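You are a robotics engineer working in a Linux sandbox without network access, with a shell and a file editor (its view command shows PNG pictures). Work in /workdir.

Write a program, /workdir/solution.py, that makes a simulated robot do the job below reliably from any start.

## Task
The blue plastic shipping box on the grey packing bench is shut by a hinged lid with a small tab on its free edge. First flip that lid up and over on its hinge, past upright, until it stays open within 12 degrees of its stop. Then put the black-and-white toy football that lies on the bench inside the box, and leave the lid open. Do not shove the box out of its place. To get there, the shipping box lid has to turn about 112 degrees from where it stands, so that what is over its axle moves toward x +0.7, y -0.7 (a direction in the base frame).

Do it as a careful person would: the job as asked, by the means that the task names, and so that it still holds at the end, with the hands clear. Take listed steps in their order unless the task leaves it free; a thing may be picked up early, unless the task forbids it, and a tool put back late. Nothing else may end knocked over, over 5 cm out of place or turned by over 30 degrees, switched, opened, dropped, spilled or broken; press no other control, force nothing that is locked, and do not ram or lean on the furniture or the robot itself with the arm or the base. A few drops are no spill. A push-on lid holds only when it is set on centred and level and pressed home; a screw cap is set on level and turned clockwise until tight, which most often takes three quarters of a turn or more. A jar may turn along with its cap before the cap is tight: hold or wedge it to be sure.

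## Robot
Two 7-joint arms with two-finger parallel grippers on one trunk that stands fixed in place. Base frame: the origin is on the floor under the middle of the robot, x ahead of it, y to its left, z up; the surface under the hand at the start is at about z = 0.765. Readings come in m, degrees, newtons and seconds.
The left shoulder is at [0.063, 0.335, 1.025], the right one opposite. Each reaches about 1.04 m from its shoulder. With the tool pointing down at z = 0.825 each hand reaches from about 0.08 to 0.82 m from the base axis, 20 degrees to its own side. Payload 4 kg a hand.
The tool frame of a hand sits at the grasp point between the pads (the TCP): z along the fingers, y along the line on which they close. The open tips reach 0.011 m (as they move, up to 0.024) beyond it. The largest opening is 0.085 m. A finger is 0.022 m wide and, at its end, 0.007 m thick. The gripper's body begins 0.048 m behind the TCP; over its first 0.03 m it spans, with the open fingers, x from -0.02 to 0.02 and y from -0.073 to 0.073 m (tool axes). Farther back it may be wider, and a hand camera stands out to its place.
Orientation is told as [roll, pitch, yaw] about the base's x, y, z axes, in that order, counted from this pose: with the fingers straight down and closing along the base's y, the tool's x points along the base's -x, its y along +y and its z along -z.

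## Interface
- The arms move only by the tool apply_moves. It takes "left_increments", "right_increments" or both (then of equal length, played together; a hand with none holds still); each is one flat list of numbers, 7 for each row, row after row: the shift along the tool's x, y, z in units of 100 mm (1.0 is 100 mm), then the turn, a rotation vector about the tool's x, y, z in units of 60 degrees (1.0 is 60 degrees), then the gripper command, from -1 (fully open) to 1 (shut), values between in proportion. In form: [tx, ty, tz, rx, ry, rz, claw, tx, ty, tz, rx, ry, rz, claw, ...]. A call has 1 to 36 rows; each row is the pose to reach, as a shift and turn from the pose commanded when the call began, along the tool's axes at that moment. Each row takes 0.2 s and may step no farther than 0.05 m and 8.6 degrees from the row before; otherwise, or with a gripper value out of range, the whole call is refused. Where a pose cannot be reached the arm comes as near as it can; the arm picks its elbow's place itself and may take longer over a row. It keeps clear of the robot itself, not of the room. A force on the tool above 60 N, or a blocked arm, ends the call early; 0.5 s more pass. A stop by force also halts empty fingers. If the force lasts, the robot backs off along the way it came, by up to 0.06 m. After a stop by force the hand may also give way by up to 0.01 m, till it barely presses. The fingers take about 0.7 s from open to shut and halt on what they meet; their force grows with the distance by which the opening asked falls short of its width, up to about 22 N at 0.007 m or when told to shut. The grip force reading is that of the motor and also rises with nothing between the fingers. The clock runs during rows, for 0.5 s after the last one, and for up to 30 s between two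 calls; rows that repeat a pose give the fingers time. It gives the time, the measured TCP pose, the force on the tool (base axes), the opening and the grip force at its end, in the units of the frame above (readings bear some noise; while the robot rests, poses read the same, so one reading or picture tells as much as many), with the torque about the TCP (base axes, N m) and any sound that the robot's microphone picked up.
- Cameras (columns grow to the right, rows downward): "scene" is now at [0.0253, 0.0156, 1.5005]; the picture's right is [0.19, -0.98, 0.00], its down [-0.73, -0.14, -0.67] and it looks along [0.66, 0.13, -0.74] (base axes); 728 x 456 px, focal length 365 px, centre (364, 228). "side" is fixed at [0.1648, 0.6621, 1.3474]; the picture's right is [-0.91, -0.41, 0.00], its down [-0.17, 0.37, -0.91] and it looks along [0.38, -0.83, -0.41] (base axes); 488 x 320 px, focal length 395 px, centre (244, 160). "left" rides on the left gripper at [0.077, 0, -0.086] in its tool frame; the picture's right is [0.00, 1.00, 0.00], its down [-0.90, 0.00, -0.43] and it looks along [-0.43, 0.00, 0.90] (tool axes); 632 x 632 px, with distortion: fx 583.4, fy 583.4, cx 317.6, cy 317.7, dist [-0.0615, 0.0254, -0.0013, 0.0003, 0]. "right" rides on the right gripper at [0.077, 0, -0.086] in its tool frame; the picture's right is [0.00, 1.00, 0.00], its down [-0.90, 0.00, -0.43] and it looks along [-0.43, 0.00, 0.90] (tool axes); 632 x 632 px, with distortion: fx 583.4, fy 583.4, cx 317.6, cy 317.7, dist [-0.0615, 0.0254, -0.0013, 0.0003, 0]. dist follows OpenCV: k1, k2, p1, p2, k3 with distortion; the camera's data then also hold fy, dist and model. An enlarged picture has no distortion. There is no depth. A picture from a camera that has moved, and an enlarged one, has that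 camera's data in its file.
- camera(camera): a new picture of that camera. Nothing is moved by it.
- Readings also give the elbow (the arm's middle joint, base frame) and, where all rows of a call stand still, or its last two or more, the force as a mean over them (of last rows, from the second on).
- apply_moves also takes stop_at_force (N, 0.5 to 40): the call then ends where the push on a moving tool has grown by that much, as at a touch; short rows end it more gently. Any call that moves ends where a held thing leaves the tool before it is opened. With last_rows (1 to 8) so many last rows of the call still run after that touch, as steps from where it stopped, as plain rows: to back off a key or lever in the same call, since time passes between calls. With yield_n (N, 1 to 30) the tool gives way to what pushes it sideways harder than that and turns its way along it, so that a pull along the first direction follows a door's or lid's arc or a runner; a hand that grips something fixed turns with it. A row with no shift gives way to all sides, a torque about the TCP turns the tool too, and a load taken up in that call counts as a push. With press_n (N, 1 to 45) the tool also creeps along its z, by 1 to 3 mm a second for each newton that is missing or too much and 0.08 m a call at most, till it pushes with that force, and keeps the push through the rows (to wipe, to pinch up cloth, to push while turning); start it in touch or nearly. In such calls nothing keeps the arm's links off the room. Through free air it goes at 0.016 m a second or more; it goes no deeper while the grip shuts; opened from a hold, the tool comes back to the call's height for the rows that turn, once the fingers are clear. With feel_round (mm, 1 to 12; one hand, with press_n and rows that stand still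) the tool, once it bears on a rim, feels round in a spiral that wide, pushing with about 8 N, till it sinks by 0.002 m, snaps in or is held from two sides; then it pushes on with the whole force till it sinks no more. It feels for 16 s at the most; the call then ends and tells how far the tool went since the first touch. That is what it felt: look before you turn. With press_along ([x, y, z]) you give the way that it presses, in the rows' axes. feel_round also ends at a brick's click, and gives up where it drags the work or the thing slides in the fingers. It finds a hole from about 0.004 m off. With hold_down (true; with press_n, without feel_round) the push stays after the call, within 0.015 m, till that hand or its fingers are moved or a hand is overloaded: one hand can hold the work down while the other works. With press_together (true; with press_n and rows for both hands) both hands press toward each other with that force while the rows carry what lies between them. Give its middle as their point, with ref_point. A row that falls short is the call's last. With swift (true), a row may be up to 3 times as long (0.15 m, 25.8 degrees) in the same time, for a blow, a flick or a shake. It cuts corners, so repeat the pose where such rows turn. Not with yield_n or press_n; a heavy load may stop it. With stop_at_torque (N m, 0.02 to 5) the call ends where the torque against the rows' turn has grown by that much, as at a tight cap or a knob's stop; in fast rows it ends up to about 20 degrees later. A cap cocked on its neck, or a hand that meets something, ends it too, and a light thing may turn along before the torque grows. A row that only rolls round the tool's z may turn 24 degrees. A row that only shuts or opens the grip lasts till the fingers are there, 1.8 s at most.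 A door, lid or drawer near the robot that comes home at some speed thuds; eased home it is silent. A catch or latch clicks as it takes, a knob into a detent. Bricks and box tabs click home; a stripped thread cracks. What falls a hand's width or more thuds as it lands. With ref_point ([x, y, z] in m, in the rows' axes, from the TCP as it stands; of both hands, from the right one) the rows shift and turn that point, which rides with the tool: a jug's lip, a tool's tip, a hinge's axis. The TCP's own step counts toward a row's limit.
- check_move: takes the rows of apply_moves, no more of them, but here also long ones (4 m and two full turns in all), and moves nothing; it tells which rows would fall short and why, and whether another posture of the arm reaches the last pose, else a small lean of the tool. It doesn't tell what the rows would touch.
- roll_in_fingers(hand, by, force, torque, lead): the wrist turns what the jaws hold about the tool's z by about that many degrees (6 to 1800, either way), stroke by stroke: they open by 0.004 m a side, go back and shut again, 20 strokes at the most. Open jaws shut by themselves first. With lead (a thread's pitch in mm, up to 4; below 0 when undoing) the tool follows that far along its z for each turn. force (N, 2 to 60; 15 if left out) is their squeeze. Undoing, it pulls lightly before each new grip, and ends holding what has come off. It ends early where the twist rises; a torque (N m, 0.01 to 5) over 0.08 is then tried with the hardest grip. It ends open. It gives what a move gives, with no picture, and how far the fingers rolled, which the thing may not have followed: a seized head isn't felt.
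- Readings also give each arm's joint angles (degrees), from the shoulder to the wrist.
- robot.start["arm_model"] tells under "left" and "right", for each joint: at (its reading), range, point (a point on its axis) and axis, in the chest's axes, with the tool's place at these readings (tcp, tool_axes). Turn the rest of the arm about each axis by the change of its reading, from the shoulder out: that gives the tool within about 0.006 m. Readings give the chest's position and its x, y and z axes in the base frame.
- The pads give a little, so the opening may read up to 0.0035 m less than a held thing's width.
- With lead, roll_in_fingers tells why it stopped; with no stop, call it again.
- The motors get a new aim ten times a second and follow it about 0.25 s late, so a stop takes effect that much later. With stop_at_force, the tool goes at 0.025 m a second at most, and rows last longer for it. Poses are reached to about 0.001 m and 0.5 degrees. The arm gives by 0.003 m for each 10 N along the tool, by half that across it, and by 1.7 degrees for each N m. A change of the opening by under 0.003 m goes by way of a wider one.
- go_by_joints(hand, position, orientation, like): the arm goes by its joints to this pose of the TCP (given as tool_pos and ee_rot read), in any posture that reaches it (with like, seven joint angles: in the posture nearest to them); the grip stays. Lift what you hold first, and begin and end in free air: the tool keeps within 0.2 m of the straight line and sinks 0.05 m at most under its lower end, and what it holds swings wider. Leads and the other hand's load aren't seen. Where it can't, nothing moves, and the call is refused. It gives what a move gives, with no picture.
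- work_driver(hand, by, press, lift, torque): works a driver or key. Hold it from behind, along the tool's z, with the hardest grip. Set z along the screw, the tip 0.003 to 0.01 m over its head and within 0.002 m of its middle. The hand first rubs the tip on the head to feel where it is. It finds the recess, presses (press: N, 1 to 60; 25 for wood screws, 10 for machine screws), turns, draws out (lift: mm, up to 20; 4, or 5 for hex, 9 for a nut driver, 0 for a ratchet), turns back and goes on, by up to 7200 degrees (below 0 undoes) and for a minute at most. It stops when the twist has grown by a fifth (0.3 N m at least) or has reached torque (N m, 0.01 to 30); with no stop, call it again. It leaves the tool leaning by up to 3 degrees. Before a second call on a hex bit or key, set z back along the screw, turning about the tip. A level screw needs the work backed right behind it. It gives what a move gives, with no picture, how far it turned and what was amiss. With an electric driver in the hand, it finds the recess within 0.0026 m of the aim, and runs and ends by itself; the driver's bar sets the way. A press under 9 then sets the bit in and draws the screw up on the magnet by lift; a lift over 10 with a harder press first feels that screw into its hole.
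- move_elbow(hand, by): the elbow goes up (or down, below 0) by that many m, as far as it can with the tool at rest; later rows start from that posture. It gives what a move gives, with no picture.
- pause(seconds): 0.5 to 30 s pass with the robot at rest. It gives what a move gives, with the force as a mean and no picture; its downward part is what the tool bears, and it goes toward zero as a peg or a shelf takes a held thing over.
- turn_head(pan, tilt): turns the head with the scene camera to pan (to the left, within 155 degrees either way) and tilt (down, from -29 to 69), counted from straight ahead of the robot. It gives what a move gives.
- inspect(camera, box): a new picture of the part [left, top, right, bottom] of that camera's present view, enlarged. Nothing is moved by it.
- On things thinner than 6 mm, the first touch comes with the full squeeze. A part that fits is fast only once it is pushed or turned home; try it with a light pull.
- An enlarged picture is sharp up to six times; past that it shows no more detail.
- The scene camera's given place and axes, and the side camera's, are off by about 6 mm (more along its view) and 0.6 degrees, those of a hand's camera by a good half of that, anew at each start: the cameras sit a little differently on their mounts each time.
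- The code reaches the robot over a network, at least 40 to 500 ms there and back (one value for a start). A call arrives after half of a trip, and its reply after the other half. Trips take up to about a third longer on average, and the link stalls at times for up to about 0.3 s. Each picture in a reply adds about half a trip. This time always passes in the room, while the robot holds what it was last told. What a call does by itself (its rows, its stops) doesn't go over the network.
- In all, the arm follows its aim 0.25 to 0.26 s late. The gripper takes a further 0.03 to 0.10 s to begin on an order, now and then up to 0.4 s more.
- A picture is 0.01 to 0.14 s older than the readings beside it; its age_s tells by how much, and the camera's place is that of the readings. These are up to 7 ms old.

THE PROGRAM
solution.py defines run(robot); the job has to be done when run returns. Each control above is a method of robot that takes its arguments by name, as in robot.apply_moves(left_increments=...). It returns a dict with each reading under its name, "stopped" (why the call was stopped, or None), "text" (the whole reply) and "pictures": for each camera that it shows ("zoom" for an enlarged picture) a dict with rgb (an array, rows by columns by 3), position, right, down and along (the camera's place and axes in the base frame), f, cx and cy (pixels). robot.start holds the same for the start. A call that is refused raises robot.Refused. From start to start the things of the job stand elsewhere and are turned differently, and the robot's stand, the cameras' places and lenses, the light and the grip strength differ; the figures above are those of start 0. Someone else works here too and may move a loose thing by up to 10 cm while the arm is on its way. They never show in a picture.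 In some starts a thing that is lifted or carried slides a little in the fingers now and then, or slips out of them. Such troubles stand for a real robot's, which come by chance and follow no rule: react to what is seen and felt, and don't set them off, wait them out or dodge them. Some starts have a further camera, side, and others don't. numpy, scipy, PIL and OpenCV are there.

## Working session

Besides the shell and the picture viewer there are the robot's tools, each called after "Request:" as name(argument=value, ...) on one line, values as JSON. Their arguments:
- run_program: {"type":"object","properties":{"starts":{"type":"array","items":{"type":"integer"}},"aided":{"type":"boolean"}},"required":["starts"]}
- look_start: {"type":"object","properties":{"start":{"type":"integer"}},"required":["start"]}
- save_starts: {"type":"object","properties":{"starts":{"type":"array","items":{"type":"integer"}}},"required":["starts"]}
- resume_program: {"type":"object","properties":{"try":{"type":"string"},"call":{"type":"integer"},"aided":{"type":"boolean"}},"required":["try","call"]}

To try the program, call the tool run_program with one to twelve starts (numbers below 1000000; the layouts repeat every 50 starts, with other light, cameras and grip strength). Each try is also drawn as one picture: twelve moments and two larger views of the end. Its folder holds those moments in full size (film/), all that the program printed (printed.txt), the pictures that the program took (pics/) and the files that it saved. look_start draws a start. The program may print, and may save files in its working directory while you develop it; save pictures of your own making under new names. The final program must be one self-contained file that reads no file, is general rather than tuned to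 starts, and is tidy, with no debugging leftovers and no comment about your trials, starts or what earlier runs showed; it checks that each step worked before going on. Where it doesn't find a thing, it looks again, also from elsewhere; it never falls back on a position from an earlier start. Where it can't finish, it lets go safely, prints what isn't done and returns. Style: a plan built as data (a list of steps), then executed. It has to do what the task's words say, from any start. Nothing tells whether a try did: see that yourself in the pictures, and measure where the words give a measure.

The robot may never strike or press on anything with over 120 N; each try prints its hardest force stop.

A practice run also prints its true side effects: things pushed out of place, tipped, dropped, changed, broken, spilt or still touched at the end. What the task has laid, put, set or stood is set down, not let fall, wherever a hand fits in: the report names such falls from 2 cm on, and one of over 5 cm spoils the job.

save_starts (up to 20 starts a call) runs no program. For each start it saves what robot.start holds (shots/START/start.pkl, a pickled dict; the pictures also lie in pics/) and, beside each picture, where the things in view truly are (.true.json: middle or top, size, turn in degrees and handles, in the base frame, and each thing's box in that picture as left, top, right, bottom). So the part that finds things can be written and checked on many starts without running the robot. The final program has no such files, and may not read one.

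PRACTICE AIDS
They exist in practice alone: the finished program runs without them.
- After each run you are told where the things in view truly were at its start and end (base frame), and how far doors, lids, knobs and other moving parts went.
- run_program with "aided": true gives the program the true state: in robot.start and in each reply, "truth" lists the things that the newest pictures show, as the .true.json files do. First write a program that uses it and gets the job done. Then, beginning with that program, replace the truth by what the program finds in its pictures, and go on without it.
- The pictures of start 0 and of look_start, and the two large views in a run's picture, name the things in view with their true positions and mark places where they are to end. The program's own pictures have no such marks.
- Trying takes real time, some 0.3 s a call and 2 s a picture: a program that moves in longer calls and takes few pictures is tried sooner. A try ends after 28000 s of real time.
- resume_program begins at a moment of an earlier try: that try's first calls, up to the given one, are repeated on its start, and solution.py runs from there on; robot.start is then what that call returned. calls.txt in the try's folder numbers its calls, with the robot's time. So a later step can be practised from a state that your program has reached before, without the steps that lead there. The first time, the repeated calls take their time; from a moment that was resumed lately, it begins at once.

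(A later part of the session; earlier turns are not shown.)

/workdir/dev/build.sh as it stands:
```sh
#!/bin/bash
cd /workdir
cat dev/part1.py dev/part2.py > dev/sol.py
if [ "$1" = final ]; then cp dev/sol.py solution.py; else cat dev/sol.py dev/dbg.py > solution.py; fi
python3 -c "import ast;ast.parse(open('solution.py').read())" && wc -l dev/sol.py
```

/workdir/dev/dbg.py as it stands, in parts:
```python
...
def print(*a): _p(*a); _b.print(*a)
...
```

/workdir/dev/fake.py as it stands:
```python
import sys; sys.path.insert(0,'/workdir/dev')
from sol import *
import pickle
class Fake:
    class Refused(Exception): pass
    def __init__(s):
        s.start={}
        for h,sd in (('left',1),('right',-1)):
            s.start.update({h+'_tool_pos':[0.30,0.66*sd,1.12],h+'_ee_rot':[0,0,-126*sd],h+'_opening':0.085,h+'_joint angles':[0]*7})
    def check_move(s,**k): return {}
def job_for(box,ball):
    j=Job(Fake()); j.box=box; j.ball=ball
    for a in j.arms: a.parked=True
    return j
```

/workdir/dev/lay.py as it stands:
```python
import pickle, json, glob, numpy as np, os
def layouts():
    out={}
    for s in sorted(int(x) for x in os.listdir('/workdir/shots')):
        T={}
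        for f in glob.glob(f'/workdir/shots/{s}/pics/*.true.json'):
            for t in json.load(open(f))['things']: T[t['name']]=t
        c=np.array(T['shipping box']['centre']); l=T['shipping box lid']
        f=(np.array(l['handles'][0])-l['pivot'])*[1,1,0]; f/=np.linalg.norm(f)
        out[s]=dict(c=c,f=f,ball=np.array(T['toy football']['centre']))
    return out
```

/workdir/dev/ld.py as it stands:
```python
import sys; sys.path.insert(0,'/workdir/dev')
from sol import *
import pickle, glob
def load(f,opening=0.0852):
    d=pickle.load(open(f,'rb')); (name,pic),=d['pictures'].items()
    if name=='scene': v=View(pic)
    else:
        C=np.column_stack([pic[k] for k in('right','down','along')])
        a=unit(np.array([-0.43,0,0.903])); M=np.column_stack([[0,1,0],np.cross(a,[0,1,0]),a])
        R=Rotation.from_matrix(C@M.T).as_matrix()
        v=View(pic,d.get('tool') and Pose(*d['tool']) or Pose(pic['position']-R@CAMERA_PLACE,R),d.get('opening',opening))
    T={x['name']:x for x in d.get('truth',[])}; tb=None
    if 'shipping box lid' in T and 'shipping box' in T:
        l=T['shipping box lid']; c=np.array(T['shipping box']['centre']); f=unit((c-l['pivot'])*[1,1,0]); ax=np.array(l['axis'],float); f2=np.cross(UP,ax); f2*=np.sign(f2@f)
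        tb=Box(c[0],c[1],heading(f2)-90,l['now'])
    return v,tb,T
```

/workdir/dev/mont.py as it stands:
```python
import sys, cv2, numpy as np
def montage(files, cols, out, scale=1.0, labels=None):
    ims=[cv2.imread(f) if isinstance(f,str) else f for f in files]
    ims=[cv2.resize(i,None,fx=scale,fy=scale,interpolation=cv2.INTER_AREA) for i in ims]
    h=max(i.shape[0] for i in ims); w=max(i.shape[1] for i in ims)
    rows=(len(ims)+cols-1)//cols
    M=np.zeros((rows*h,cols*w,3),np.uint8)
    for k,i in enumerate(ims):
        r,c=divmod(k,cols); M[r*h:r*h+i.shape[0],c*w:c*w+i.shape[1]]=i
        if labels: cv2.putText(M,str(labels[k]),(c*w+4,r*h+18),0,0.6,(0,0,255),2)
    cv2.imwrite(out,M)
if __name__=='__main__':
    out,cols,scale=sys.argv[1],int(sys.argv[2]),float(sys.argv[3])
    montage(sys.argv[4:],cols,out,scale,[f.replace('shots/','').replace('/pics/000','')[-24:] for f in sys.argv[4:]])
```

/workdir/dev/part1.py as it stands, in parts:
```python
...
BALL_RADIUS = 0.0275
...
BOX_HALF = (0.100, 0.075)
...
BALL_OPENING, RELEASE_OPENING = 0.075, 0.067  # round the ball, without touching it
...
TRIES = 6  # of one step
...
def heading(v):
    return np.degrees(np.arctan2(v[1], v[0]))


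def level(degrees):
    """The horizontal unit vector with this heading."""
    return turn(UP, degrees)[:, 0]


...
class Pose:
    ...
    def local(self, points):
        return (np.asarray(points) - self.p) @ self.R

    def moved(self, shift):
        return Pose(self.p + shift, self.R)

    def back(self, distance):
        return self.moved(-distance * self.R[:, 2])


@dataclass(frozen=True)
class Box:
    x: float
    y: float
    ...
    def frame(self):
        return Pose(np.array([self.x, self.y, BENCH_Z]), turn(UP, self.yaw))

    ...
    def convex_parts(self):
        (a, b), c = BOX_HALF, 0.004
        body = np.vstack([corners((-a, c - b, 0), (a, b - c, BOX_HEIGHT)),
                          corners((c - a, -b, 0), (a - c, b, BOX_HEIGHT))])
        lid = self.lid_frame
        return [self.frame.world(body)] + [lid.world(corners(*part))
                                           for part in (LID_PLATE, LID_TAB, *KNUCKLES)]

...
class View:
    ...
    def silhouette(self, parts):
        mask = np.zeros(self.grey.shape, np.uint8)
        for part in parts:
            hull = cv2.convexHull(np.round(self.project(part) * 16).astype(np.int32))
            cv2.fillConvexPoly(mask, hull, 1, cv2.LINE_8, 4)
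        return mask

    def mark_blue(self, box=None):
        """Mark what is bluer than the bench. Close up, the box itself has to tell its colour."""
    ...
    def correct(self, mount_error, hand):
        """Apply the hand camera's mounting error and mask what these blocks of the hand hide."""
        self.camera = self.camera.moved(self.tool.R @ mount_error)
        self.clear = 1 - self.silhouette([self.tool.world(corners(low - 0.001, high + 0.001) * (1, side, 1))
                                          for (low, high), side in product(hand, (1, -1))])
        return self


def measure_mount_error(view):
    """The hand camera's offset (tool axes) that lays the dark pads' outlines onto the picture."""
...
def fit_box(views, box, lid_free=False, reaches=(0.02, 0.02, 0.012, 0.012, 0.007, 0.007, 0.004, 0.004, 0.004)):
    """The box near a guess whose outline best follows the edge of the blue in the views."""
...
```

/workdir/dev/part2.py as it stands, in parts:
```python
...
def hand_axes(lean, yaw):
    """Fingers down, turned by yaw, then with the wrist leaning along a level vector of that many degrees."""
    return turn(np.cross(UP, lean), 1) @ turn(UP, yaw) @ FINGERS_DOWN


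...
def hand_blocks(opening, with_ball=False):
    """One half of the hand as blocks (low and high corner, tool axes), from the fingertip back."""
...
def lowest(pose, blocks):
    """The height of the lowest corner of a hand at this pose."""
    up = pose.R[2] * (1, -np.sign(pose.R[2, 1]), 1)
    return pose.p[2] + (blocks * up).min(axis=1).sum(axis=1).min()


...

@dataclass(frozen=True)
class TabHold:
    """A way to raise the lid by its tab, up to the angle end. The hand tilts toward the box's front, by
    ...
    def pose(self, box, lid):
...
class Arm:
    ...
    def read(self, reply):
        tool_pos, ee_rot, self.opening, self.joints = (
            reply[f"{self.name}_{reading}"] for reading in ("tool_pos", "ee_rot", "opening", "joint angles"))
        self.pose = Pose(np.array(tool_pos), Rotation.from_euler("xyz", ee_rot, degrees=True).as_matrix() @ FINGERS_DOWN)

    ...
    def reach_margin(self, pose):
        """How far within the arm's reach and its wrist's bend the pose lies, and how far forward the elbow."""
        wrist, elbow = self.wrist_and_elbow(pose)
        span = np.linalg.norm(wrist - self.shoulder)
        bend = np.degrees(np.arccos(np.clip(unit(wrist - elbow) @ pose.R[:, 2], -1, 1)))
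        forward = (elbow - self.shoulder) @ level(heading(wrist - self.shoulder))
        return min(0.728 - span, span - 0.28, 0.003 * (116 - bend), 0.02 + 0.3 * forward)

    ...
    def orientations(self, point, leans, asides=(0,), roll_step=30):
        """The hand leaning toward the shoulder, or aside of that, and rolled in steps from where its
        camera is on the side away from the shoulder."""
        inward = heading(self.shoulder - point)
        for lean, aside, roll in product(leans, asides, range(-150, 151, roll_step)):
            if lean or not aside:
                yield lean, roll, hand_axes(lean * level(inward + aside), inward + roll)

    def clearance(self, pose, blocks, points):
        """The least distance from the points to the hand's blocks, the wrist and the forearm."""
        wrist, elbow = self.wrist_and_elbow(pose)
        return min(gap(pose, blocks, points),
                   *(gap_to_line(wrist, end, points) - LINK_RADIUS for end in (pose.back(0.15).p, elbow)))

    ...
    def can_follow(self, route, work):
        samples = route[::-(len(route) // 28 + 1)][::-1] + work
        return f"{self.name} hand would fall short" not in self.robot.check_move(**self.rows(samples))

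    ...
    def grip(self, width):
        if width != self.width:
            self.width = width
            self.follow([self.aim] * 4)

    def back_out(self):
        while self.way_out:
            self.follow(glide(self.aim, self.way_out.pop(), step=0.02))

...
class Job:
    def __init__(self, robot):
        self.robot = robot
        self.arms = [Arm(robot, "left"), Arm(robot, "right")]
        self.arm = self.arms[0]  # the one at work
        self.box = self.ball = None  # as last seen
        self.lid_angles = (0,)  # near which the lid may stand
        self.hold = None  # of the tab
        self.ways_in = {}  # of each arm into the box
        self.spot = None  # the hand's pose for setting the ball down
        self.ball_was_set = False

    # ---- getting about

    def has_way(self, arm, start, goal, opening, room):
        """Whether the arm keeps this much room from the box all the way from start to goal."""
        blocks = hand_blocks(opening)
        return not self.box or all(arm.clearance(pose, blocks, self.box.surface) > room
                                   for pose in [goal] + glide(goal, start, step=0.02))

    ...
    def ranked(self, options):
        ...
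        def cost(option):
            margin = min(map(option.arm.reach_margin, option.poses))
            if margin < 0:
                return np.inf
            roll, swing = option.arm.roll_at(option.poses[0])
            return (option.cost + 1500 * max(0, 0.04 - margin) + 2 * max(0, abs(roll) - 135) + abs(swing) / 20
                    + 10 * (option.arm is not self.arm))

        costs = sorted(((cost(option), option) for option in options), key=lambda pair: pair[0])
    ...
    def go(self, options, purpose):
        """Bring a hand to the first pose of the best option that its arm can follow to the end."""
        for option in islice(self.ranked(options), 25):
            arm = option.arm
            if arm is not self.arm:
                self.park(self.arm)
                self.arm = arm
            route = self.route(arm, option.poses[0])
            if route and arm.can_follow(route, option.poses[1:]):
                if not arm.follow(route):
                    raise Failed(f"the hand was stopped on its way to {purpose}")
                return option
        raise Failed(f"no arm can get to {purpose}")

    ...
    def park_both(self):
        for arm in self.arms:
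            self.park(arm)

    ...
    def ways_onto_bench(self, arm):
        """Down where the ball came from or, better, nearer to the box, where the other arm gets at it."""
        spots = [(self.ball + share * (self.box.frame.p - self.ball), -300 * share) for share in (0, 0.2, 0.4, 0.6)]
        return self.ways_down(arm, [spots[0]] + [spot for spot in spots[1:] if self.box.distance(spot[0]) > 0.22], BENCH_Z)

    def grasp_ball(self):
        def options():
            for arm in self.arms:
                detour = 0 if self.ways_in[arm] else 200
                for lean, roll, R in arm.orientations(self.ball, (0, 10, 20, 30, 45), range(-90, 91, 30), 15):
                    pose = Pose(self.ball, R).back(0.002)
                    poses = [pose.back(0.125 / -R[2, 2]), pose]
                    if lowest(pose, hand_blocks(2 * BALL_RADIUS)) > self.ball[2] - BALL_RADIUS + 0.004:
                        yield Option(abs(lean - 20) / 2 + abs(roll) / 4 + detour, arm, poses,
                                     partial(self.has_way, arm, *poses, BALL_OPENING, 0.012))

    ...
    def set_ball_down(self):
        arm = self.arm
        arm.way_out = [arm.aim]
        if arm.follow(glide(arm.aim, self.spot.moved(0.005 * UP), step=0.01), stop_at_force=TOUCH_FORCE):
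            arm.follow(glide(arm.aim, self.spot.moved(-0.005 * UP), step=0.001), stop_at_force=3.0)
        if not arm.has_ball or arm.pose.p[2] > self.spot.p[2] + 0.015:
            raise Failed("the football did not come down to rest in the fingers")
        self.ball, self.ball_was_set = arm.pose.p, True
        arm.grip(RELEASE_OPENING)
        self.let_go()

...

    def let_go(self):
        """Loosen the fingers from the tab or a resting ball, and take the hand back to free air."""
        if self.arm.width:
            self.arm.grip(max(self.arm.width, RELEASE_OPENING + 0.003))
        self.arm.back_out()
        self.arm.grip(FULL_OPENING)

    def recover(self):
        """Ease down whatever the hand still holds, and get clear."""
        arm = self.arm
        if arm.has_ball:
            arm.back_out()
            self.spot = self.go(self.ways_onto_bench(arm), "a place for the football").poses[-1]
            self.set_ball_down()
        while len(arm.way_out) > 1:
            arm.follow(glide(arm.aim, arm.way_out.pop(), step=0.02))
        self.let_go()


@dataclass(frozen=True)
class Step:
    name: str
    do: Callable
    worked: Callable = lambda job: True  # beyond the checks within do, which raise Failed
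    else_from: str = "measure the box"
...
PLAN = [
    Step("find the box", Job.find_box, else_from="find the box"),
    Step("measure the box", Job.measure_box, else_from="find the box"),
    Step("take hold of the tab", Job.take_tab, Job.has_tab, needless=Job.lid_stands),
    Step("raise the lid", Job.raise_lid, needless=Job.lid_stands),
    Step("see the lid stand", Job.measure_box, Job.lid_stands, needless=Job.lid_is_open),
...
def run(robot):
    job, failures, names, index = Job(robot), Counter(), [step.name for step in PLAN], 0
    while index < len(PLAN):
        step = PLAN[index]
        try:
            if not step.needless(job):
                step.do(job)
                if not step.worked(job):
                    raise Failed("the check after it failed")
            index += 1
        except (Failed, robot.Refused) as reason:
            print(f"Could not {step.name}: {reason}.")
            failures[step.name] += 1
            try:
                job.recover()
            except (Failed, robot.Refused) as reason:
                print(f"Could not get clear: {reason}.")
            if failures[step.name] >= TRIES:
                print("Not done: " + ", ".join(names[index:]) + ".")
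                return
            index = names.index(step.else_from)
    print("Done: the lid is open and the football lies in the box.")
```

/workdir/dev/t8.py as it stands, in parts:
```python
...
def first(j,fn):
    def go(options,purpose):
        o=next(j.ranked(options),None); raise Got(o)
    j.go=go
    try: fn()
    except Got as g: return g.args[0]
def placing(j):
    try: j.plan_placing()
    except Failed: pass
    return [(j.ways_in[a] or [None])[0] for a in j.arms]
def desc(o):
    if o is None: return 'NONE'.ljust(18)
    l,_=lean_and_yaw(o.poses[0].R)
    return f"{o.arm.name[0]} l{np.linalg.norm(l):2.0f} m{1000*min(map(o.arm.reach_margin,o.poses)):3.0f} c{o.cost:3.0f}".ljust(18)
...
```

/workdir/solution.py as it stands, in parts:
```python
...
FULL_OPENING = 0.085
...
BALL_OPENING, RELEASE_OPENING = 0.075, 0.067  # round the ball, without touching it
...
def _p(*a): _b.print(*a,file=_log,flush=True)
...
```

```bash
cd /workdir/dev && cat > mc2.py <<'EOF'
import os; os.environ['OMP_NUM_THREADS']=os.environ['OPENBLAS_NUM_THREADS']='1'
from t8 import *
from multiprocessing import Pool
Ls=layouts()
def one(a):
    s,h=a; L=Ls[s]; ball=np.append(L['ball'][:2],0.7925); c=L['c']+0.08*level(h+heading(ball-L['c'])); box=Box(c[0],c[1],heading(L['f'])-90,112)
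    loc=box.frame.local(ball)[:2]; gap_=np.linalg.norm((np.abs(loc)-BOX_HALF).clip(min=0))-BALL_RADIUS
    if gap_<0.005: return s,h,loc,gap_,'touch'
    j=job_for(box,ball); d=placing(j); c=first(j,j.grasp_ball)
    return s,h,loc,gap_,desc(c)
if __name__=='__main__':
    near=[s for s,L in Ls.items() if np.hypot(*(L['ball']-L['c'])[:2])<0.27]
    R=Pool(2).map(one,list(product(near,(-60,-30,0,30,60))))
    for s,h,loc,g,r in R:
        if 'NONE' in r or r!='touch' and float(r.split('c')[-1])>30: print(s,h,np.round(loc,3),round(g,3),r)
    print(len(R),sum(r[-1]=='touch' for r in R))
EOF
time python3 mc2.py
```

```text
0 -30 [ 0.09 -0.13] 0.028 NONE              
0 0 [ 0.048 -0.134] 0.031 NONE              
10 -60 [-0.017 -0.188] 0.086 NONE              
10 -30 [-0.03  -0.149] 0.046 NONE              
10 0 [-0.061 -0.121] 0.019 NONE              
10 30 [-0.102 -0.113] 0.01 NONE              
50 4
real	1m18.094s
user	2m24.774s
sys	0m0.212s
```

```bash
cd /workdir/dev && cat > t19.py <<'EOF'
import os; os.environ['OMP_NUM_THREADS']=os.environ['OPENBLAS_NUM_THREADS']='1'
from t8 import *
from multiprocessing import Pool
Ls=layouts()
def one(a):
    s,h=a; L=Ls[s]; ball=np.append(L['ball'][:2],0.7925); c=L['c']+0.08*level(h+heading(ball-L['c'])); box=Box(c[0],c[1],heading(L['f'])-90,112)
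    j=job_for(box,ball); out=[]
    for arm in j.arms:
        inward=heading(arm.shoulder-ball)
        for lean,aside,roll in product((0,10,20,30,45,55),range(-180,180,15),range(-150,151,15)):
            if not lean and aside: continue
            R=hand_axes(lean*level(inward+aside),inward+roll); pose=Pose(ball,R).back(0.002)
            low=lowest(pose,hand_blocks(0.055))-0.765
            if low<0.004: continue
            m=arm.reach_margin(pose)
            if m<0: continue
            c=arm.clearance(pose,hand_blocks(BALL_OPENING),box.surface)
            if c<0.006: continue
            up=pose.back(0.125/-R[2,2])
            out.append((arm.name[0],lean,aside,roll,round(m,3),round(c,3),round(arm.reach_margin(up),3),j.has_way(arm,up,pose,BALL_OPENING,0.008)))
    return a,np.round(box.frame.local(ball),3),len(out),sorted(out,key=lambda o:(-o[-1],-min(o[4],o[5],o[6])))[:5]
if __name__=='__main__':
  for r in Pool(2).map(one,[(0,-30),(0,0),(10,-60),(10,-30),(10,0),(10,30)]): print(*r)
EOF
time python3 t19.py
```

```text
(0, -30) [ 0.09  -0.13   0.027] 5 [('r', 55, 60, 60, np.float64(0.066), np.float64(0.009), np.float64(0.072), True), ('r', 30, 75, -105, np.float64(0.002), np.float64(0.014), np.float64(-0.015), True), ('r', 45, 75, -105, np.float64(0.003), np.float64(0.015), np.float64(-0.02), True), ('r', 45, 60, -120, np.float64(0.061), np.float64(0.006), np.float64(0.069), False), ('r', 45, 75, 75, np.float64(0.003), np.float64(0.007), np.float64(-0.02), False)]
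(0, 0) [ 0.048 -0.134  0.027] 6 [('r', 55, 60, 60, np.float64(0.066), np.float64(0.012), np.float64(0.072), True), ('r', 45, 60, -120, np.float64(0.061), np.float64(0.009), np.float64(0.069), True), ('r', 45, 60, 60, np.float64(0.061), np.float64(0.008), np.float64(0.069), True), ('r', 30, 75, -105, np.float64(0.002), np.float64(0.017), np.float64(-0.015), True), ('r', 45, 75, -105, np.float64(0.003), np.float64(0.019), np.float64(-0.02), True)]
(10, -60) [-0.017 -0.188  0.027] 30 [('r', 55, 60, 60, np.float64(0.097), np.float64(0.019), np.float64(0.1), True), ('r', 30, 75, -105, np.float64(0.035), np.float64(0.028), np.float64(0.017), True), ('r', 30, 75, 75, np.float64(0.035), np.float64(0.019), np.float64(0.017), True), ('r', 45, 75, -105, np.float64(0.036), np.float64(0.037), np.float64(0.009), True), ('r', 45, 75, 75, np.float64(0.036), np.float64(0.03), np.float64(0.009), True)]
(10, -30) [-0.03  -0.149  0.027] 1 [('r', 55, 75, 75, np.float64(0.031), np.float64(0.008), np.float64(-0.01), False)]
(10, 0) [-0.061 -0.121  0.027] 0 []
(10, 30) [-0.102 -0.113  0.027] 0 []
real	0m2.480s
user	0m3.770s
sys	0m0.123s
```

```bash
cd /workdir/dev && python3 - <<'EOF'
s=open('part1.py').read()
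s=s.replace('''        return self.moved(-distance * self.R[:, 2])
''','''        return self.moved(-distance * self.R[:, 2])

    def is_near(self, other):
        cosine = (np.trace(self.R.T @ other.R) - 1) / 2
        return np.linalg.norm(self.p - other.p) < 0.03 and cosine > np.cos(np.radians(20))
''')
open('part1.py','w').write(s)
s=open('part2.py').read()
s=s.replace('''        self.ball_was_set = False

''','''        self.ball_was_set = False
        self.last_goal, self.bad_goals = self.arm.rest, []  # the latter were followed by a failure

''',1)
s=s.replace('''            return (option.cost + 1500 * max(0, 0.04 - margin) + 2 * max(0, abs(roll) - 135) + abs(swing) / 20
                    + 10 * (option.arm is not self.arm))
''','''            failures = sum(map(option.poses[0].is_near, self.bad_goals))
            return (option.cost + 1500 * max(0, 0.04 - margin) + 2 * max(0, abs(roll) - 135) + abs(swing) / 20
                    + 10 * (option.arm is not self.arm) + 30 * max(0, failures - 1))
''')
s=s.replace('''            if route and arm.can_follow(route, option.poses[1:]):
''','''            if route and arm.can_follow(route, option.poses[1:]):
                self.last_goal = option.poses[0]
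''')
s=s.replace('''        arm = self.arm
        if arm.has_ball:
            arm.back_out()
            self.spot''','''        arm = self.arm
        self.bad_goals.append(self.last_goal)
        if arm.has_ball:
            arm.back_out()
            self.spot''')
s=s.replace("self.spot.p[2] + 0.015:","self.spot.p[2] + 0.022:")
s=s.replace("arm.orientations(self.ball, (0, 10, 20, 30, 45), range(-90, 91, 30), 15):","arm.orientations(self.ball, (0, 10, 20, 30, 45, 55), range(-120, 121, 15), 15):")
s=s.replace("BALL_OPENING, 0.012))","BALL_OPENING, 0.009))")
s=s.replace('''            if failures[step.name] >= TRIES:
                print(''','''            if failures[step.name] >= TRIES:
                with suppress(Failed, robot.Refused):
                    job.park_both()
                print(''')
open('part2.py','w').write(s)
EOF
./build.sh; grep -n "def grasp_ball" -A14 part2.py
```

```text
1034 dev/sol.py
512:    def grasp_ball(self):
513-        def options():
514-            for arm in self.arms:
515-                detour = 0 if self.ways_in[arm] else 200
516-                for lean, roll, R in arm.orientations(self.ball, (0, 10, 20, 30, 45, 55), range(-120, 121, 15), 15):
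517-                    pose = Pose(self.ball, R).back(0.002)
518-                    poses = [pose.back(0.125 / -R[2, 2]), pose]
519-                    if lowest(pose, hand_blocks(2 * BALL_RADIUS)) > self.ball[2] - BALL_RADIUS + 0.004:
520-                        yield Option(abs(lean - 20) / 2 + abs(roll) / 4 + detour, arm, poses,
521-                                     partial(self.has_way, arm, *poses, BALL_OPENING, 0.009))
522-
523-        arm = self.go(options(), "the football").arm
524-        arm.way_out, self.ball_was_set = [arm.aim], False
525-        for stand_off, tolerance in ((0.055, 0.02), (0.0, 0.012)):
526-            ball = self.ball_near(arm.look(), self.ball, 0.03)
```

```bash
cd /workdir/dev && python3 - <<'EOF'
s=open('part2.py').read()
old=s[s.index("    def let_go(self):"):s.index("@dataclass(frozen=True)\nclass Step")]
new='''    def let_go(self):
        """Loosen the fingers from the tab or a resting ball, and take the hand back to free air."""
        if self.arm.width:
            self.arm.grip(max(self.arm.width, RELEASE_OPENING + 0.003))
        self.arm.back_out()
        self.arm.grip(FULL_OPENING)

    def recover(self):
        """Ease down whatever the hand still holds, and get clear."""
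        arm = self.arm
        self.bad_goals.append(self.last_goal)
        if arm.has_ball:
            arm.back_out()
            with suppress(Failed):
                self.spot = self.go(self.ways_onto_bench(arm), "a place for the football").poses[-1]
                self.set_ball_down()
        arm.back_out(but=1)
        if arm.has_ball:
            arm.back_out()
        else:
            self.let_go()


'''
s=s.replace(old,new)
s=s.replace('''    def back_out(self):
        while self.way_out:
''','''    def back_out(self, but=0):
        while len(self.way_out) > but:
''')
open('part2.py','w').write(s)
EOF
cat > slip.py <<'EOF'

# ---- slip injection
_inj={'done':False,'n':0,'on':False}
_carry=[s for s in PLAN if s.name.startswith('carry')][0]
def _c(job,_d=_carry.do):
    _inj['on']=not _inj['done']; _inj['n']=0
    try: _d(job)
    finally: _inj['on']=False
PLAN[PLAN.index(_carry)]=replace(_carry,do=_c)
_follow=Arm.follow
def _f(self,poses,**k):
    if _inj['on']:
        mode=int(abs(self.robot.start['left_tool_pos'][0])*1e4)%3
        _inj['n']+=1
        if _inj['n']==(1 if mode==0 else 2):
            _inj['on']=False; _inj['done']=True
            cut=len(poses)//2 if mode<2 else len(poses)
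            rows=self.rows(poses[:cut]+[poses[min(cut,len(poses)-1)]]*2); (key,v),=rows.items(); v=np.reshape(v,(-1,7))
            v[max(cut-1,1):,6]=-0.7
            _p('SLIP mode',mode); _b.print('SLIP mode',mode)
            self.read(self.robot.apply_moves(**{key:v.ravel().tolist()})); self.aim=self.pose
            _follow(self,[self.aim]*3); return False
    return _follow(self,poses,**k)
Arm.follow=_f
EOF
./build.sh && cat slip.py >> ../solution.py; python3 - <<'EOF'
import pickle
for s in range(30):
    d=pickle.load(open(f'/workdir/shots/{s}/start.pkl','rb')); print(s,int(abs(d['left_tool_pos'][0])*1e4)%3,end=' | ')
EOF
```

```text
1037 dev/sol.py
0 2 | 1 0 | 2 2 | 3 1 | 4 1 | 5 1 | 6 1 | 7 1 | 8 2 | 9 2 | 10 1 | 11 2 | 12 0 | 13 0 | 14 1 | 15 1 | 16 0 | 17 0 | 18 2 | 19 2 | 20 2 | 21 2 | 22 2 | 23 0 | 24 2 | 25 2 | 26 0 | 27 2 | 28 1 | 29 0 | 
```

Request:
run_program(starts=[17,1,7,10,0,11], aided=true)

```text
start 17: the program ran to its end; ended at 225 s after 132 calls; force stops 0; side effects: none; picture: runs/020_start17/film.png
truly, at the start (base frame, m): shipping box lid middle [0.643, 0.166, 0.853], turned to -0.0 degrees (shut 0.0, open 112.0); toy football middle [0.653, -0.353, 0.792], turned 134.0 degrees; shipping box middle [0.641, 0.164, 0.807], turned 143.0 degrees
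truly, at the end (base frame, m): shipping box lid middle [0.573, 0.073, 0.927], turned to 112.0 degrees (shut 0.0, open 112.0); toy football middle [0.659, 0.19, 0.796], turned 64.0 degrees; shipping box middle [0.64, 0.161, 0.807], turned 143.0 degrees
truly, parts that move: shipping box lid turns from 0 (shut) to 112 (open) degrees: -0 at the start, -0 to 112 on the way, 112 at the end; start button slides from 0 (shut) to 5 (open) mm: -0 at the start, -0 to -0 on the way, -0 at the end; stop button slides from 0 (shut) to 5 (open) mm: -0 at the start, -0 to -0 on the way, -0 at the end; jog button slides from 0 (shut) to 5 (open) mm: -0 at the start, -0 to -0 on the way, -0 at the end; main switch turns from 0 (shut) to 90 (open) degrees: 90 at the start, 90 to 90 on the way, 90 at the end; reset button slides from 0 (shut) to 5 (open) mm: -0 at the start, -0 to -0 on the way, -0 at the end; lane selector turns from -60 (shut) to 60 (open) degrees: -60 at the start, -60 to -60 on the way, -60 at the end; emergency stop knob slides from 0 (shut) to 13 (open) mm: 0 at the start, 0 to 0 on the way, 0 at the end
Could not take hold of the tab: the box has been moved.
Could not take hold of the tab: the box has been moved.
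SLIP mode 0
Could not carry the football to the box: the check after it failed.
Done: the lid is open and the football lies in the box.

start 1: the program ran to its end; ended at 231 s after 117 calls; force stops 0; side effects: none; picture: runs/020_start1/film.png
truly, at the start (base frame, m): shipping box lid middle [0.47, 0.187, 0.853], turned to -0.0 degrees (shut 0.0, open 112.0); toy football middle [0.541, -0.059, 0.792], turned 28.0 degrees; shipping box middle [0.468, 0.189, 0.807], turned 44.0 degrees
truly, at the end (base frame, m): shipping box lid middle [0.334, 0.349, 0.927], turned to 112.0 degrees (shut 0.0, open 112.0); toy football middle [0.421, 0.257, 0.796], turned -51.0 degrees; shipping box middle [0.411, 0.269, 0.807], turned 44.0 degrees; biscuit box middle [0.536, 0.64, 0.82], turned -84.0 degrees
truly, parts that move: shipping box lid turns from 0 (shut) to 112 (open) degrees: -0 at the start, -0 to 112 on the way, 112 at the end; start button slides from 0 (shut) to 5 (open) mm: -0 at the start, -0 to -0 on the way, -0 at the end; stop button slides from 0 (shut) to 5 (open) mm: -0 at the start, -0 to -0 on the way, -0 at the end; main switch turns from 0 (shut) to 90 (open) degrees: 90 at the start, 90 to 90 on the way, 90 at the end; jog button slides from 0 (shut) to 5 (open) mm: -0 at the start, -0 to -0 on the way, -0 at the end; lane selector turns from -60 (shut) to 60 (open) degrees: -60 at the start, -60 to -60 on the way, -60 at the end; reset button slides from 0 (shut) to 5 (open) mm: -0 at the start, -0 to -0 on the way, -0 at the end
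Could not take hold of the tab: the box has been moved.
SLIP mode 0
Could not carry the football to the box: the check after it failed.
Done: the lid is open and the football lies in the box.

start 7: the program ran to its end; ended at 235 s after 126 calls; force stops 0; side effects: none; picture: runs/020_start7/film.png
truly, at the start (base frame, m): shipping box lid middle [0.501, 0.08, 0.853], turned to -0.0 degrees (shut 0.0, open 112.0); toy football middle [0.688, -0.381, 0.792], turned -16.0 degrees; shipping box middle [0.503, 0.082, 0.807], turned -52.0 degrees
truly, at the end (base frame, m): shipping box lid middle [0.632, 0.23, 0.927], turned to 112.0 degrees (shut 0.0, open 112.0); toy football middle [0.519, 0.143, 0.796], turned 10.0 degrees; shipping box middle [0.543, 0.164, 0.807], turned -53.0 degrees
truly, parts that move: shipping box lid turns from 0 (shut) to 112 (open) degrees: -0 at the start, -0 to 112 on the way, 112 at the end; stop button slides from 0 (shut) to 5 (open) mm: -0 at the start, -0 to -0 on the way, -0 at the end; jog button slides from 0 (shut) to 5 (open) mm: -0 at the start, -0 to -0 on the way, -0 at the end; start button slides from 0 (shut) to 5 (open) mm: -0 at the start, -0 to -0 on the way, -0 at the end; reset button slides from 0 (shut) to 5 (open) mm: -0 at the start, -0 to -0 on the way, -0 at the end; lane selector turns from -60 (shut) to 60 (open) degrees: -60 at the start, -60 to -60 on the way, -60 at the end; emergency stop knob slides from 0 (shut) to 13 (open) mm: 0 at the start, 0 to 0 on the way, 0 at the end; main switch turns from 0 (shut) to 90 (open) degrees: 90 at the start, 90 to 90 on the way, 90 at the end
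Could not take hold of the tab: the box has been moved.
SLIP mode 1
Could not carry the football to the box: the hand was stopped on its way to a place for the football.
Done: the lid is open and the football lies in the box.

start 10: the program ran to its end; ended at 149 s after 84 calls; force stops 0; side effects: none; picture: runs/020_start10/film.png
truly, at the start (base frame, m): shipping box lid middle [0.585, -0.025, 0.853], turned to -0.0 degrees (shut 0.0, open 112.0); toy football middle [0.757, -0.16, 0.792], turned 147.0 degrees; shipping box middle [0.588, -0.026, 0.807], turned -101.0 degrees
truly, at the end (base frame, m): shipping box lid middle [0.74, -0.111, 0.927], turned to 112.0 degrees (shut 0.0, open 112.0); toy football middle [0.757, -0.16, 0.792], turned 147.0 degrees; shipping box middle [0.631, -0.087, 0.807], turned -103.0 degrees
truly, parts that move: shipping box lid turns from 0 (shut) to 112 (open) degrees: -0 at the start, -0 to 112 on the way, 112 at the end; start button slides from 0 (shut) to 5 (open) mm: -0 at the start, -0 to -0 on the way, -0 at the end; stop button slides from 0 (shut) to 5 (open) mm: -0 at the start, -0 to -0 on the way, -0 at the end; main switch turns from 0 (shut) to 90 (open) degrees: 90 at the start, 90 to 90 on the way, 90 at the end; jog button slides from 0 (shut) to 5 (open) mm: -0 at the start, -0 to -0 on the way, -0 at the end; lane selector turns from -60 (shut) to 60 (open) degrees: -60 at the start, -60 to -60 on the way, -60 at the end; reset button slides from 0 (shut) to 5 (open) mm: -0 at the start, -0 to -0 on the way, -0 at the end; direction selector turns from -45 (shut) to 45 (open) degrees: 45 at the start, 45 to 45 on the way, 45 at the end
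Could not take hold of the tab: the box has been moved.
Could not grasp the football: no arm can get to the football.
Could not grasp the football: no arm can get to the football.
Could not grasp the football: no arm can get to the football.
Could not grasp the football: no arm can get to the football.
Could not grasp the football: no arm can get to the football.
Could not grasp the football: no arm can get to the football.
Not done: grasp the football, carry the football to the box, set the football down, see the lid still open, see the football lie inside, take the hands away.

start 0: the program ran to its end; ended at 234 s after 116 calls; force stops 0; side effects: football was dropped, not set down; toy football was let fall 9 cm into its place; picture: runs/020_start0/film.png
truly, at the start (base frame, m): shipping box lid middle [0.544, 0.059, 0.853], turned to -0.0 degrees (shut 0.0, open 112.0); toy football middle [0.749, -0.033, 0.792], turned -140.0 degrees; shipping box middle [0.546, 0.057, 0.807], turned -134.0 degrees
truly, at the end (base frame, m): shipping box lid middle [0.625, -0.019, 0.927], turned to 112.0 degrees (shut 0.0, open 112.0); toy football middle [0.521, 0.076, 0.796], turned -31.0 degrees; shipping box middle [0.545, 0.058, 0.807], turned -133.0 degrees
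truly, parts that move: shipping box lid turns from 0 (shut) to 112 (open) degrees: -0 at the start, -0 to 112 on the way, 112 at the end; start button slides from 0 (shut) to 5 (open) mm: -0 at the start, -0 to -0 on the way, -0 at the end; stop button slides from 0 (shut) to 5 (open) mm: -0 at the start, -0 to -0 on the way, -0 at the end; main switch turns from 0 (shut) to 90 (open) degrees: 90 at the start, 90 to 90 on the way, 90 at the end; jog button slides from 0 (shut) to 5 (open) mm: -0 at the start, -0 to -0 on the way, -0 at the end; lane selector turns from -60 (shut) to 60 (open) degrees: -60 at the start, -60 to -60 on the way, -60 at the end
SLIP mode 2
Could not carry the football to the box: the hand was stopped on its way to a place for the football.
Done: the lid is open and the football lies in the box.

start 11: the program ran to its end; ended at 217 s after 105 calls; force stops 0; side effects: football was dropped, not set down; toy football was let fall 10 cm into its place; picture: runs/020_start11/film.png
truly, at the start (base frame, m): shipping box lid middle [0.405, -0.094, 0.853], turned to -0.0 degrees (shut 0.0, open 112.0); toy football middle [0.683, -0.284, 0.792], turned 3.0 degrees; shipping box middle [0.408, -0.094, 0.807], turned -92.0 degrees
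truly, at the end (base frame, m): shipping box lid middle [0.525, -0.097, 0.927], turned to 112.0 degrees (shut 0.0, open 112.0); toy football middle [0.389, -0.058, 0.796], turned -23.0 degrees; shipping box middle [0.414, -0.094, 0.807], turned -92.0 degrees
truly, parts that move: shipping box lid turns from 0 (shut) to 112 (open) degrees: -0 at the start, -0 to 112 on the way, 112 at the end; start button slides from 0 (shut) to 5 (open) mm: -0 at the start, -0 to -0 on the way, -0 at the end; stop button slides from 0 (shut) to 5 (open) mm: -0 at the start, -0 to -0 on the way, -0 at the end; main switch turns from 0 (shut) to 90 (open) degrees: 90 at the start, 90 to 90 on the way, 90 at the end; jog button slides from 0 (shut) to 5 (open) mm: -0 at the start, -0 to -0 on the way, -0 at the end; reset button slides from 0 (shut) to 5 (open) mm: -0 at the start, -0 to -0 on the way, -0 at the end; lane selector turns from -60 (shut) to 60 (open) degrees: -60 at the start, -60 to -60 on the way, -60 at the end; emergency stop knob slides from 0 (shut) to 13 (open) mm: 0 at the start, 0 to 0 on the way, 0 at the end
SLIP mode 2
Could not carry the football to the box: the hand was stopped on its way to a place for the football.
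Could not grasp the football: no arm can get to the football.
Could not grasp the football: no arm can get to the football.
Could not grasp the football: no arm can get to the football.
Could not grasp the football: no arm can get to the football.
Could not grasp the football: no arm can get to the football.
Could not grasp the football: no arm can get to the football.
Not done: grasp the football, carry the football to the box, set the football down, see the lid still open, see the football lie inside, take the hands away.
```

```bash
cd /workdir && grep -v "rows ->" runs/020_start17/log.txt | cut -c1-170 | head -60; grep "==\|Could\|SLIP" runs/020_start0/log.txt | tail -18 | cut -c1-100
```

```text
== find the box t=0
    #1 t=7.6 joints left -> [0.3, 0.66, 1.1204] J [-55.3, 12.9, -1.3, 78.1, 0.0, 89.0, 0.0] None
    #2 t=15.5 joints right -> [0.2999, -0.66, 1.1199] J [-53.1, 12.7, 1.6, 78.3, -0.4, 88.9, 0.7] None
    #4 camera scene TRUE box(0.641,0.164,143.1,lid -0.0) ball [0.653, -0.353, 0.792]
   box Box(0.6312,0.1698,-36.6,lid 0.0) ball [ 0.648  -0.355   0.7925] cpu 1.5
== measure the box t=16.7
    went to a place to look from: left cost 0 lean 15 margin 0.055 
    #8 camera left TRUE box(0.641,0.164,143.1,lid -0.0) ball [0.653, -0.353, 0.792]
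   box Box(0.6392,0.1622,-36.8,lid 0.0) ball [ 0.648  -0.355   0.7925] cpu 1.6
== take hold of the tab t=23.3
    went to the tab: left cost 8 lean 25 margin 0.092 TabHold(tilt=-25, last_tilt=-25, skew=0, end=84.0)
    #12 camera left TRUE box(0.641,0.164,143.1,lid -0.0) ball [0.653, -0.353, 0.792]
    fit Box(0.6404,0.1626,-36.9,lid 0.0) mismatch 0.0000
    #15 camera left TRUE box(0.641,0.164,143.1,lid -0.0) ball [0.653, -0.353, 0.792]
    fit Box(0.6403,0.1629,-37.0,lid 0.0) mismatch 0.0000
    #18 camera left TRUE box(0.641,0.164,143.1,lid -0.0) ball [0.653, -0.353, 0.792]
    fit Box(0.6368,0.1579,-36.6,lid 0.0) mismatch 0.0001
   box Box(0.6404,0.1627,-36.8,lid 0.0) ball [ 0.648  -0.355   0.7925] cpu 0.9
Could not take hold of the tab: the box has been moved.
== measure the box t=38.2
    went to a place to look from: left cost 0 lean 15 margin 0.047 
    #23 camera left TRUE box(0.641,0.164,143.1,lid -0.0) ball [0.653, -0.353, 0.792]
   box Box(0.6393,0.1622,-36.9,lid 0.0) ball [ 0.648  -0.355   0.7925] cpu 0.4
== take hold of the tab t=41.2
    went to the tab: left cost 8 lean 25 margin 0.092 TabHold(tilt=-25, last_tilt=-25, skew=0, end=84.0)
    #27 camera left TRUE box(0.641,0.164,143.1,lid -0.0) ball [0.653, -0.353, 0.792]
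    fit Box(0.6404,0.1626,-36.9,lid 0.0) mismatch 0.0000
    #30 camera left TRUE box(0.641,0.164,143.1,lid -0.0) ball [0.653, -0.353, 0.792]
    fit Box(0.6403,0.1628,-37.0,lid 0.0) mismatch 0.0000
    #33 camera left TRUE box(0.641,0.164,143.1,lid -0.0) ball [0.653, -0.353, 0.792]
    fit Box(0.6371,0.1583,-36.7,lid 0.0) mismatch 0.0000
   box Box(0.6404,0.1627,-36.9,lid 0.0) ball [ 0.648  -0.355   0.7925] cpu 0.9
Could not take hold of the tab: the box has been moved.
== measure the box t=55.2
    went to a place to look from: left cost 0 lean 15 margin 0.047 
    #38 camera left TRUE box(0.641,0.164,143.1,lid -0.0) ball [0.653, -0.353, 0.792]
   box Box(0.6392,0.1623,-36.9,lid 0.0) ball [ 0.648  -0.355   0.7925] cpu 0.3
== take hold of the tab t=59.1
    went to the tab: left cost 3 lean 10 margin 0.070 TabHold(tilt=-10, last_tilt=-10, skew=0, end=84.0)
    #42 camera left TRUE box(0.641,0.164,143.1,lid -0.0) ball [0.653, -0.353, 0.792]
    fit Box(0.6430,0.1641,-36.9,lid 0.0) mismatch 0.0000
    #45 camera left TRUE box(0.641,0.164,143.1,lid -0.0) ball [0.653, -0.353, 0.792]
    fit Box(0.6427,0.1641,-36.8,lid 0.0) mismatch 0.0000
    #48 camera left TRUE box(0.641,0.164,143.1,lid -0.0) ball [0.653, -0.353, 0.792]
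    fit Box(0.6429,0.1641,-36.8,lid 0.0) mismatch 0.0000
   box Box(0.6429,0.1642,-36.9,lid 0.0) ball [ 0.648  -0.355   0.7925] cpu 0.9
== raise the lid t=78.8
   box Box(0.6429,0.1642,-36.9,lid 84.0) ball [ 0.648  -0.355   0.7925] cpu 0.0
== see the lid stand t=94.6
    went to a place to look from: left cost 23 lean 15 margin 0.063 
    #59 camera left TRUE box(0.640,0.161,143.1,lid 84.4) ball [0.653, -0.353, 0.792]
   box Box(0.6410,0.1630,-36.2,lid 84.3) ball [ 0.648  -0.355   0.7925] cpu 0.8
== push the lid to its stop t=97.6
    went to the raised lid: left cost 8 lean 15 margin 0.075 
   box Box(0.6410,0.1630,-36.2,lid 111.0) ball [ 0.648  -0.355   0.7925] cpu 0.8
== see the lid stay open t=117.0
    went to a place to look from: left cost 4 lean 30 margin 0.074 
    #71 camera left TRUE box(0.640,0.161,143.1,lid 112.0) ball [0.653, -0.353, 0.792]
   box Box(0.6391,0.1637,-36.7,lid 111.5) ball [ 0.648  -0.355   0.7925] cpu 0.6
== find a way into the box t=121.3
== push the lid to its stop t=79.0
== see the lid stay open t=99.0
== find a way into the box t=102.7
== find the football t=102.7
== grasp the football t=110.0
== carry the football to the box t=126.6
SLIP mode 2
Could not carry the football to the box: the hand was stopped on its way to a place for the football
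== measure the box t=140.5
== see the lid stay open t=144.6
== find a way into the box t=147.4
== find the football t=147.4
== grasp the football t=173.3
== carry the football to the box t=200.3
== set the football down t=204.8
== see the lid still open t=219.1
== see the football lie inside t=223.6
== take the hands away t=228.1
```

```bash
cd /workdir/dev && cat > t20.py <<'EOF'
from ld import *
from mont import montage
run='../runs/020_start17/'
E=measure_mount_error(load(run+'cam008.pkl')[0])[0]
ims=[]
b=Box(0.6404,0.1627,-36.8,0)
for n in (15,18):
    v,tb,T=load(run+f'cam{n:03d}.pkl'); v.correct(E,hand_blocks(v.opening)[:-4]); v.mark_blue(b)
    f=fit_box([v],b); print(f, fit_box([v],b,reaches=(0.007,0.004,0.004)))
    for base in (v.rgb[...,::-1].astype(np.uint8).copy(),cv2.cvtColor((v.blue*v.clear*200+ (1-v.clear)*80).astype(np.uint8),cv2.COLOR_GRAY2BGR)):
        for bx,col in ((b,(0,255,0)),(f,(0,0,255))):
            c,_=cv2.findContours(v.silhouette(bx.convex_parts()),cv2.RETR_LIST,cv2.CHAIN_APPROX_NONE); cv2.drawContours(base,c,-1,col,1)
        ims.append(base)
montage(ims,4,'../m1.png',0.55)
EOF
python3 t20.py
```

```text
Box(x=np.float64(0.6406415846860747), y=np.float64(0.16327502494317525), yaw=np.float64(-36.99802716736912), lid=np.float64(0.0)) Box(x=np.float64(0.6406799946616448), y=np.float64(0.16325599041348368), yaw=np.float64(-37.07960256967088), lid=np.float64(0.0))
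Box(x=np.float64(0.6370397163023286), y=np.float64(0.1582064820912664), yaw=np.float64(-36.628028585803925), lid=np.float64(0.0)) Box(x=np.float64(0.6370338497838729), y=np.float64(0.15819805297272493), yaw=np.float64(-36.58363047988602), lid=np.float64(0.0))
```

View /workdir/m1.png

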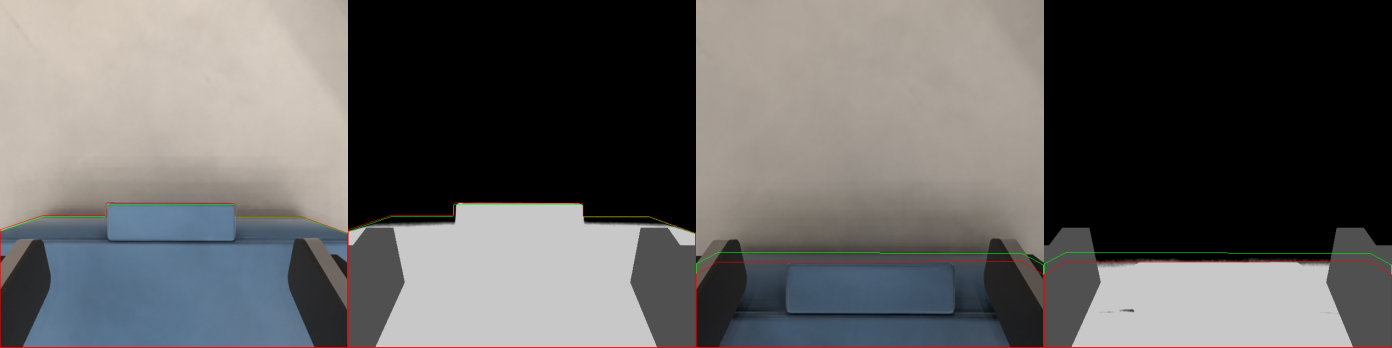

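```bash
cd /workdir && python3 - <<'EOF'
import glob,re
for f in sorted(glob.glob('runs/01[3-9]_*/log.txt')+glob.glob('runs/02*/log.txt')):
    L=open(f).read().split('\n'); prev=None; step=None; k=0
    for l in L:
        if l.startswith('=='): step=l[3:25]; k=0
        m=re.search(r'camera \w+ TRUE box\(([-\d.]+),([-\d.]+)',l)
        if m:
            k+=1; p=tuple(map(float,m.groups()))
            if prev and ((p[0]-prev[0])**2+(p[1]-prev[1])**2)**.5>0.009: print(f[5:17],step,'look',k,prev,p,round(((p[0]-prev[0])**2+(p[1]-prev[1])**2)**.5,3))
            prev=p
EOF
grep -h "fit Box" runs/019_*/log.txt | awk '{print $NF}' | sort -n | tail -12 | tr '\n' ' '
```

```text
013_start10/ take hold of the tab t look 2 (0.588, -0.026) (0.567, 0.038) 0.067
013_start4/l take hold of the tab t look 2 (0.809, -0.024) (0.906, -0.015) 0.097
014_start1/l see the lid stay open  look 1 (0.468, 0.189) (0.463, 0.198) 0.01
014_start14/ see the lid stay open  look 1 (0.72, 0.096) (0.747, 0.093) 0.027
014_start27/ see the lid stay open  look 1 (0.638, -0.077) (0.628, -0.069) 0.013
015_start15/ take hold of the tab t look 2 (0.594, 0.037) (0.523, -0.014) 0.087
015_start16/ take hold of the tab t look 2 (0.663, 0.062) (0.62, 0.119) 0.071
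015_start3/l take hold of the tab t look 2 (0.594, 0.396) (0.543, 0.383) 0.053
015_start5/l take hold of the tab t look 2 (0.58, 0.117) (0.537, 0.081) 0.056
015_start9/l take hold of the tab t look 2 (0.695, 0.231) (0.695, 0.288) 0.057
016_start14/ take hold of the tab t look 2 (0.724, 0.094) (0.754, 0.148) 0.062
017_start1/l take hold of the tab t look 8 (0.465, 0.196) (0.456, 0.205) 0.013
017_start12/ take hold of the tab t look 2 (0.659, 0.14) (0.737, 0.095) 0.09
017_start22/ take hold of the tab t look 2 (0.458, 0.039) (0.497, 0.102) 0.074
017_start7/l take hold of the tab t look 2 (0.503, 0.082) (0.592, 0.068) 0.09
018_start1/l take hold of the tab t look 2 (0.468, 0.189) (0.494, 0.133) 0.062
019_start17/ take hold of the tab t look 2 (0.641, 0.164) (0.663, 0.09) 0.077
019_start22/ take hold of the tab t look 2 (0.458, 0.039) (0.532, 0.082) 0.086
019_start26/ take hold of the tab t look 3 (0.522, 0.344) (0.528, 0.409) 0.065
020_start1/l take hold of the tab t look 2 (0.468, 0.189) (0.411, 0.269) 0.098
020_start10/ take hold of the tab t look 3 (0.588, -0.026) (0.631, -0.088) 0.075
020_start7/l take hold of the tab t look 2 (0.503, 0.082) (0.546, 0.167) 0.095
0.0001 0.0004 0.0007 0.0010 0.0010 0.0029 0.0041 0.0046 0.0046 0.0054 0.0282 0.0293 
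```

```bash
cd /workdir && python3 dev/mont.py m1.png 3 0.62 runs/020_start10/pics/006_scene.png runs/020_start0/pics/006_scene.png runs/019_start18/pics/006_scene.png runs/019_start20/pics/006_scene.png runs/019_start24/pics/006_scene.png runs/019_start28/pics/006_scene.png
```

```text
(no output)
```

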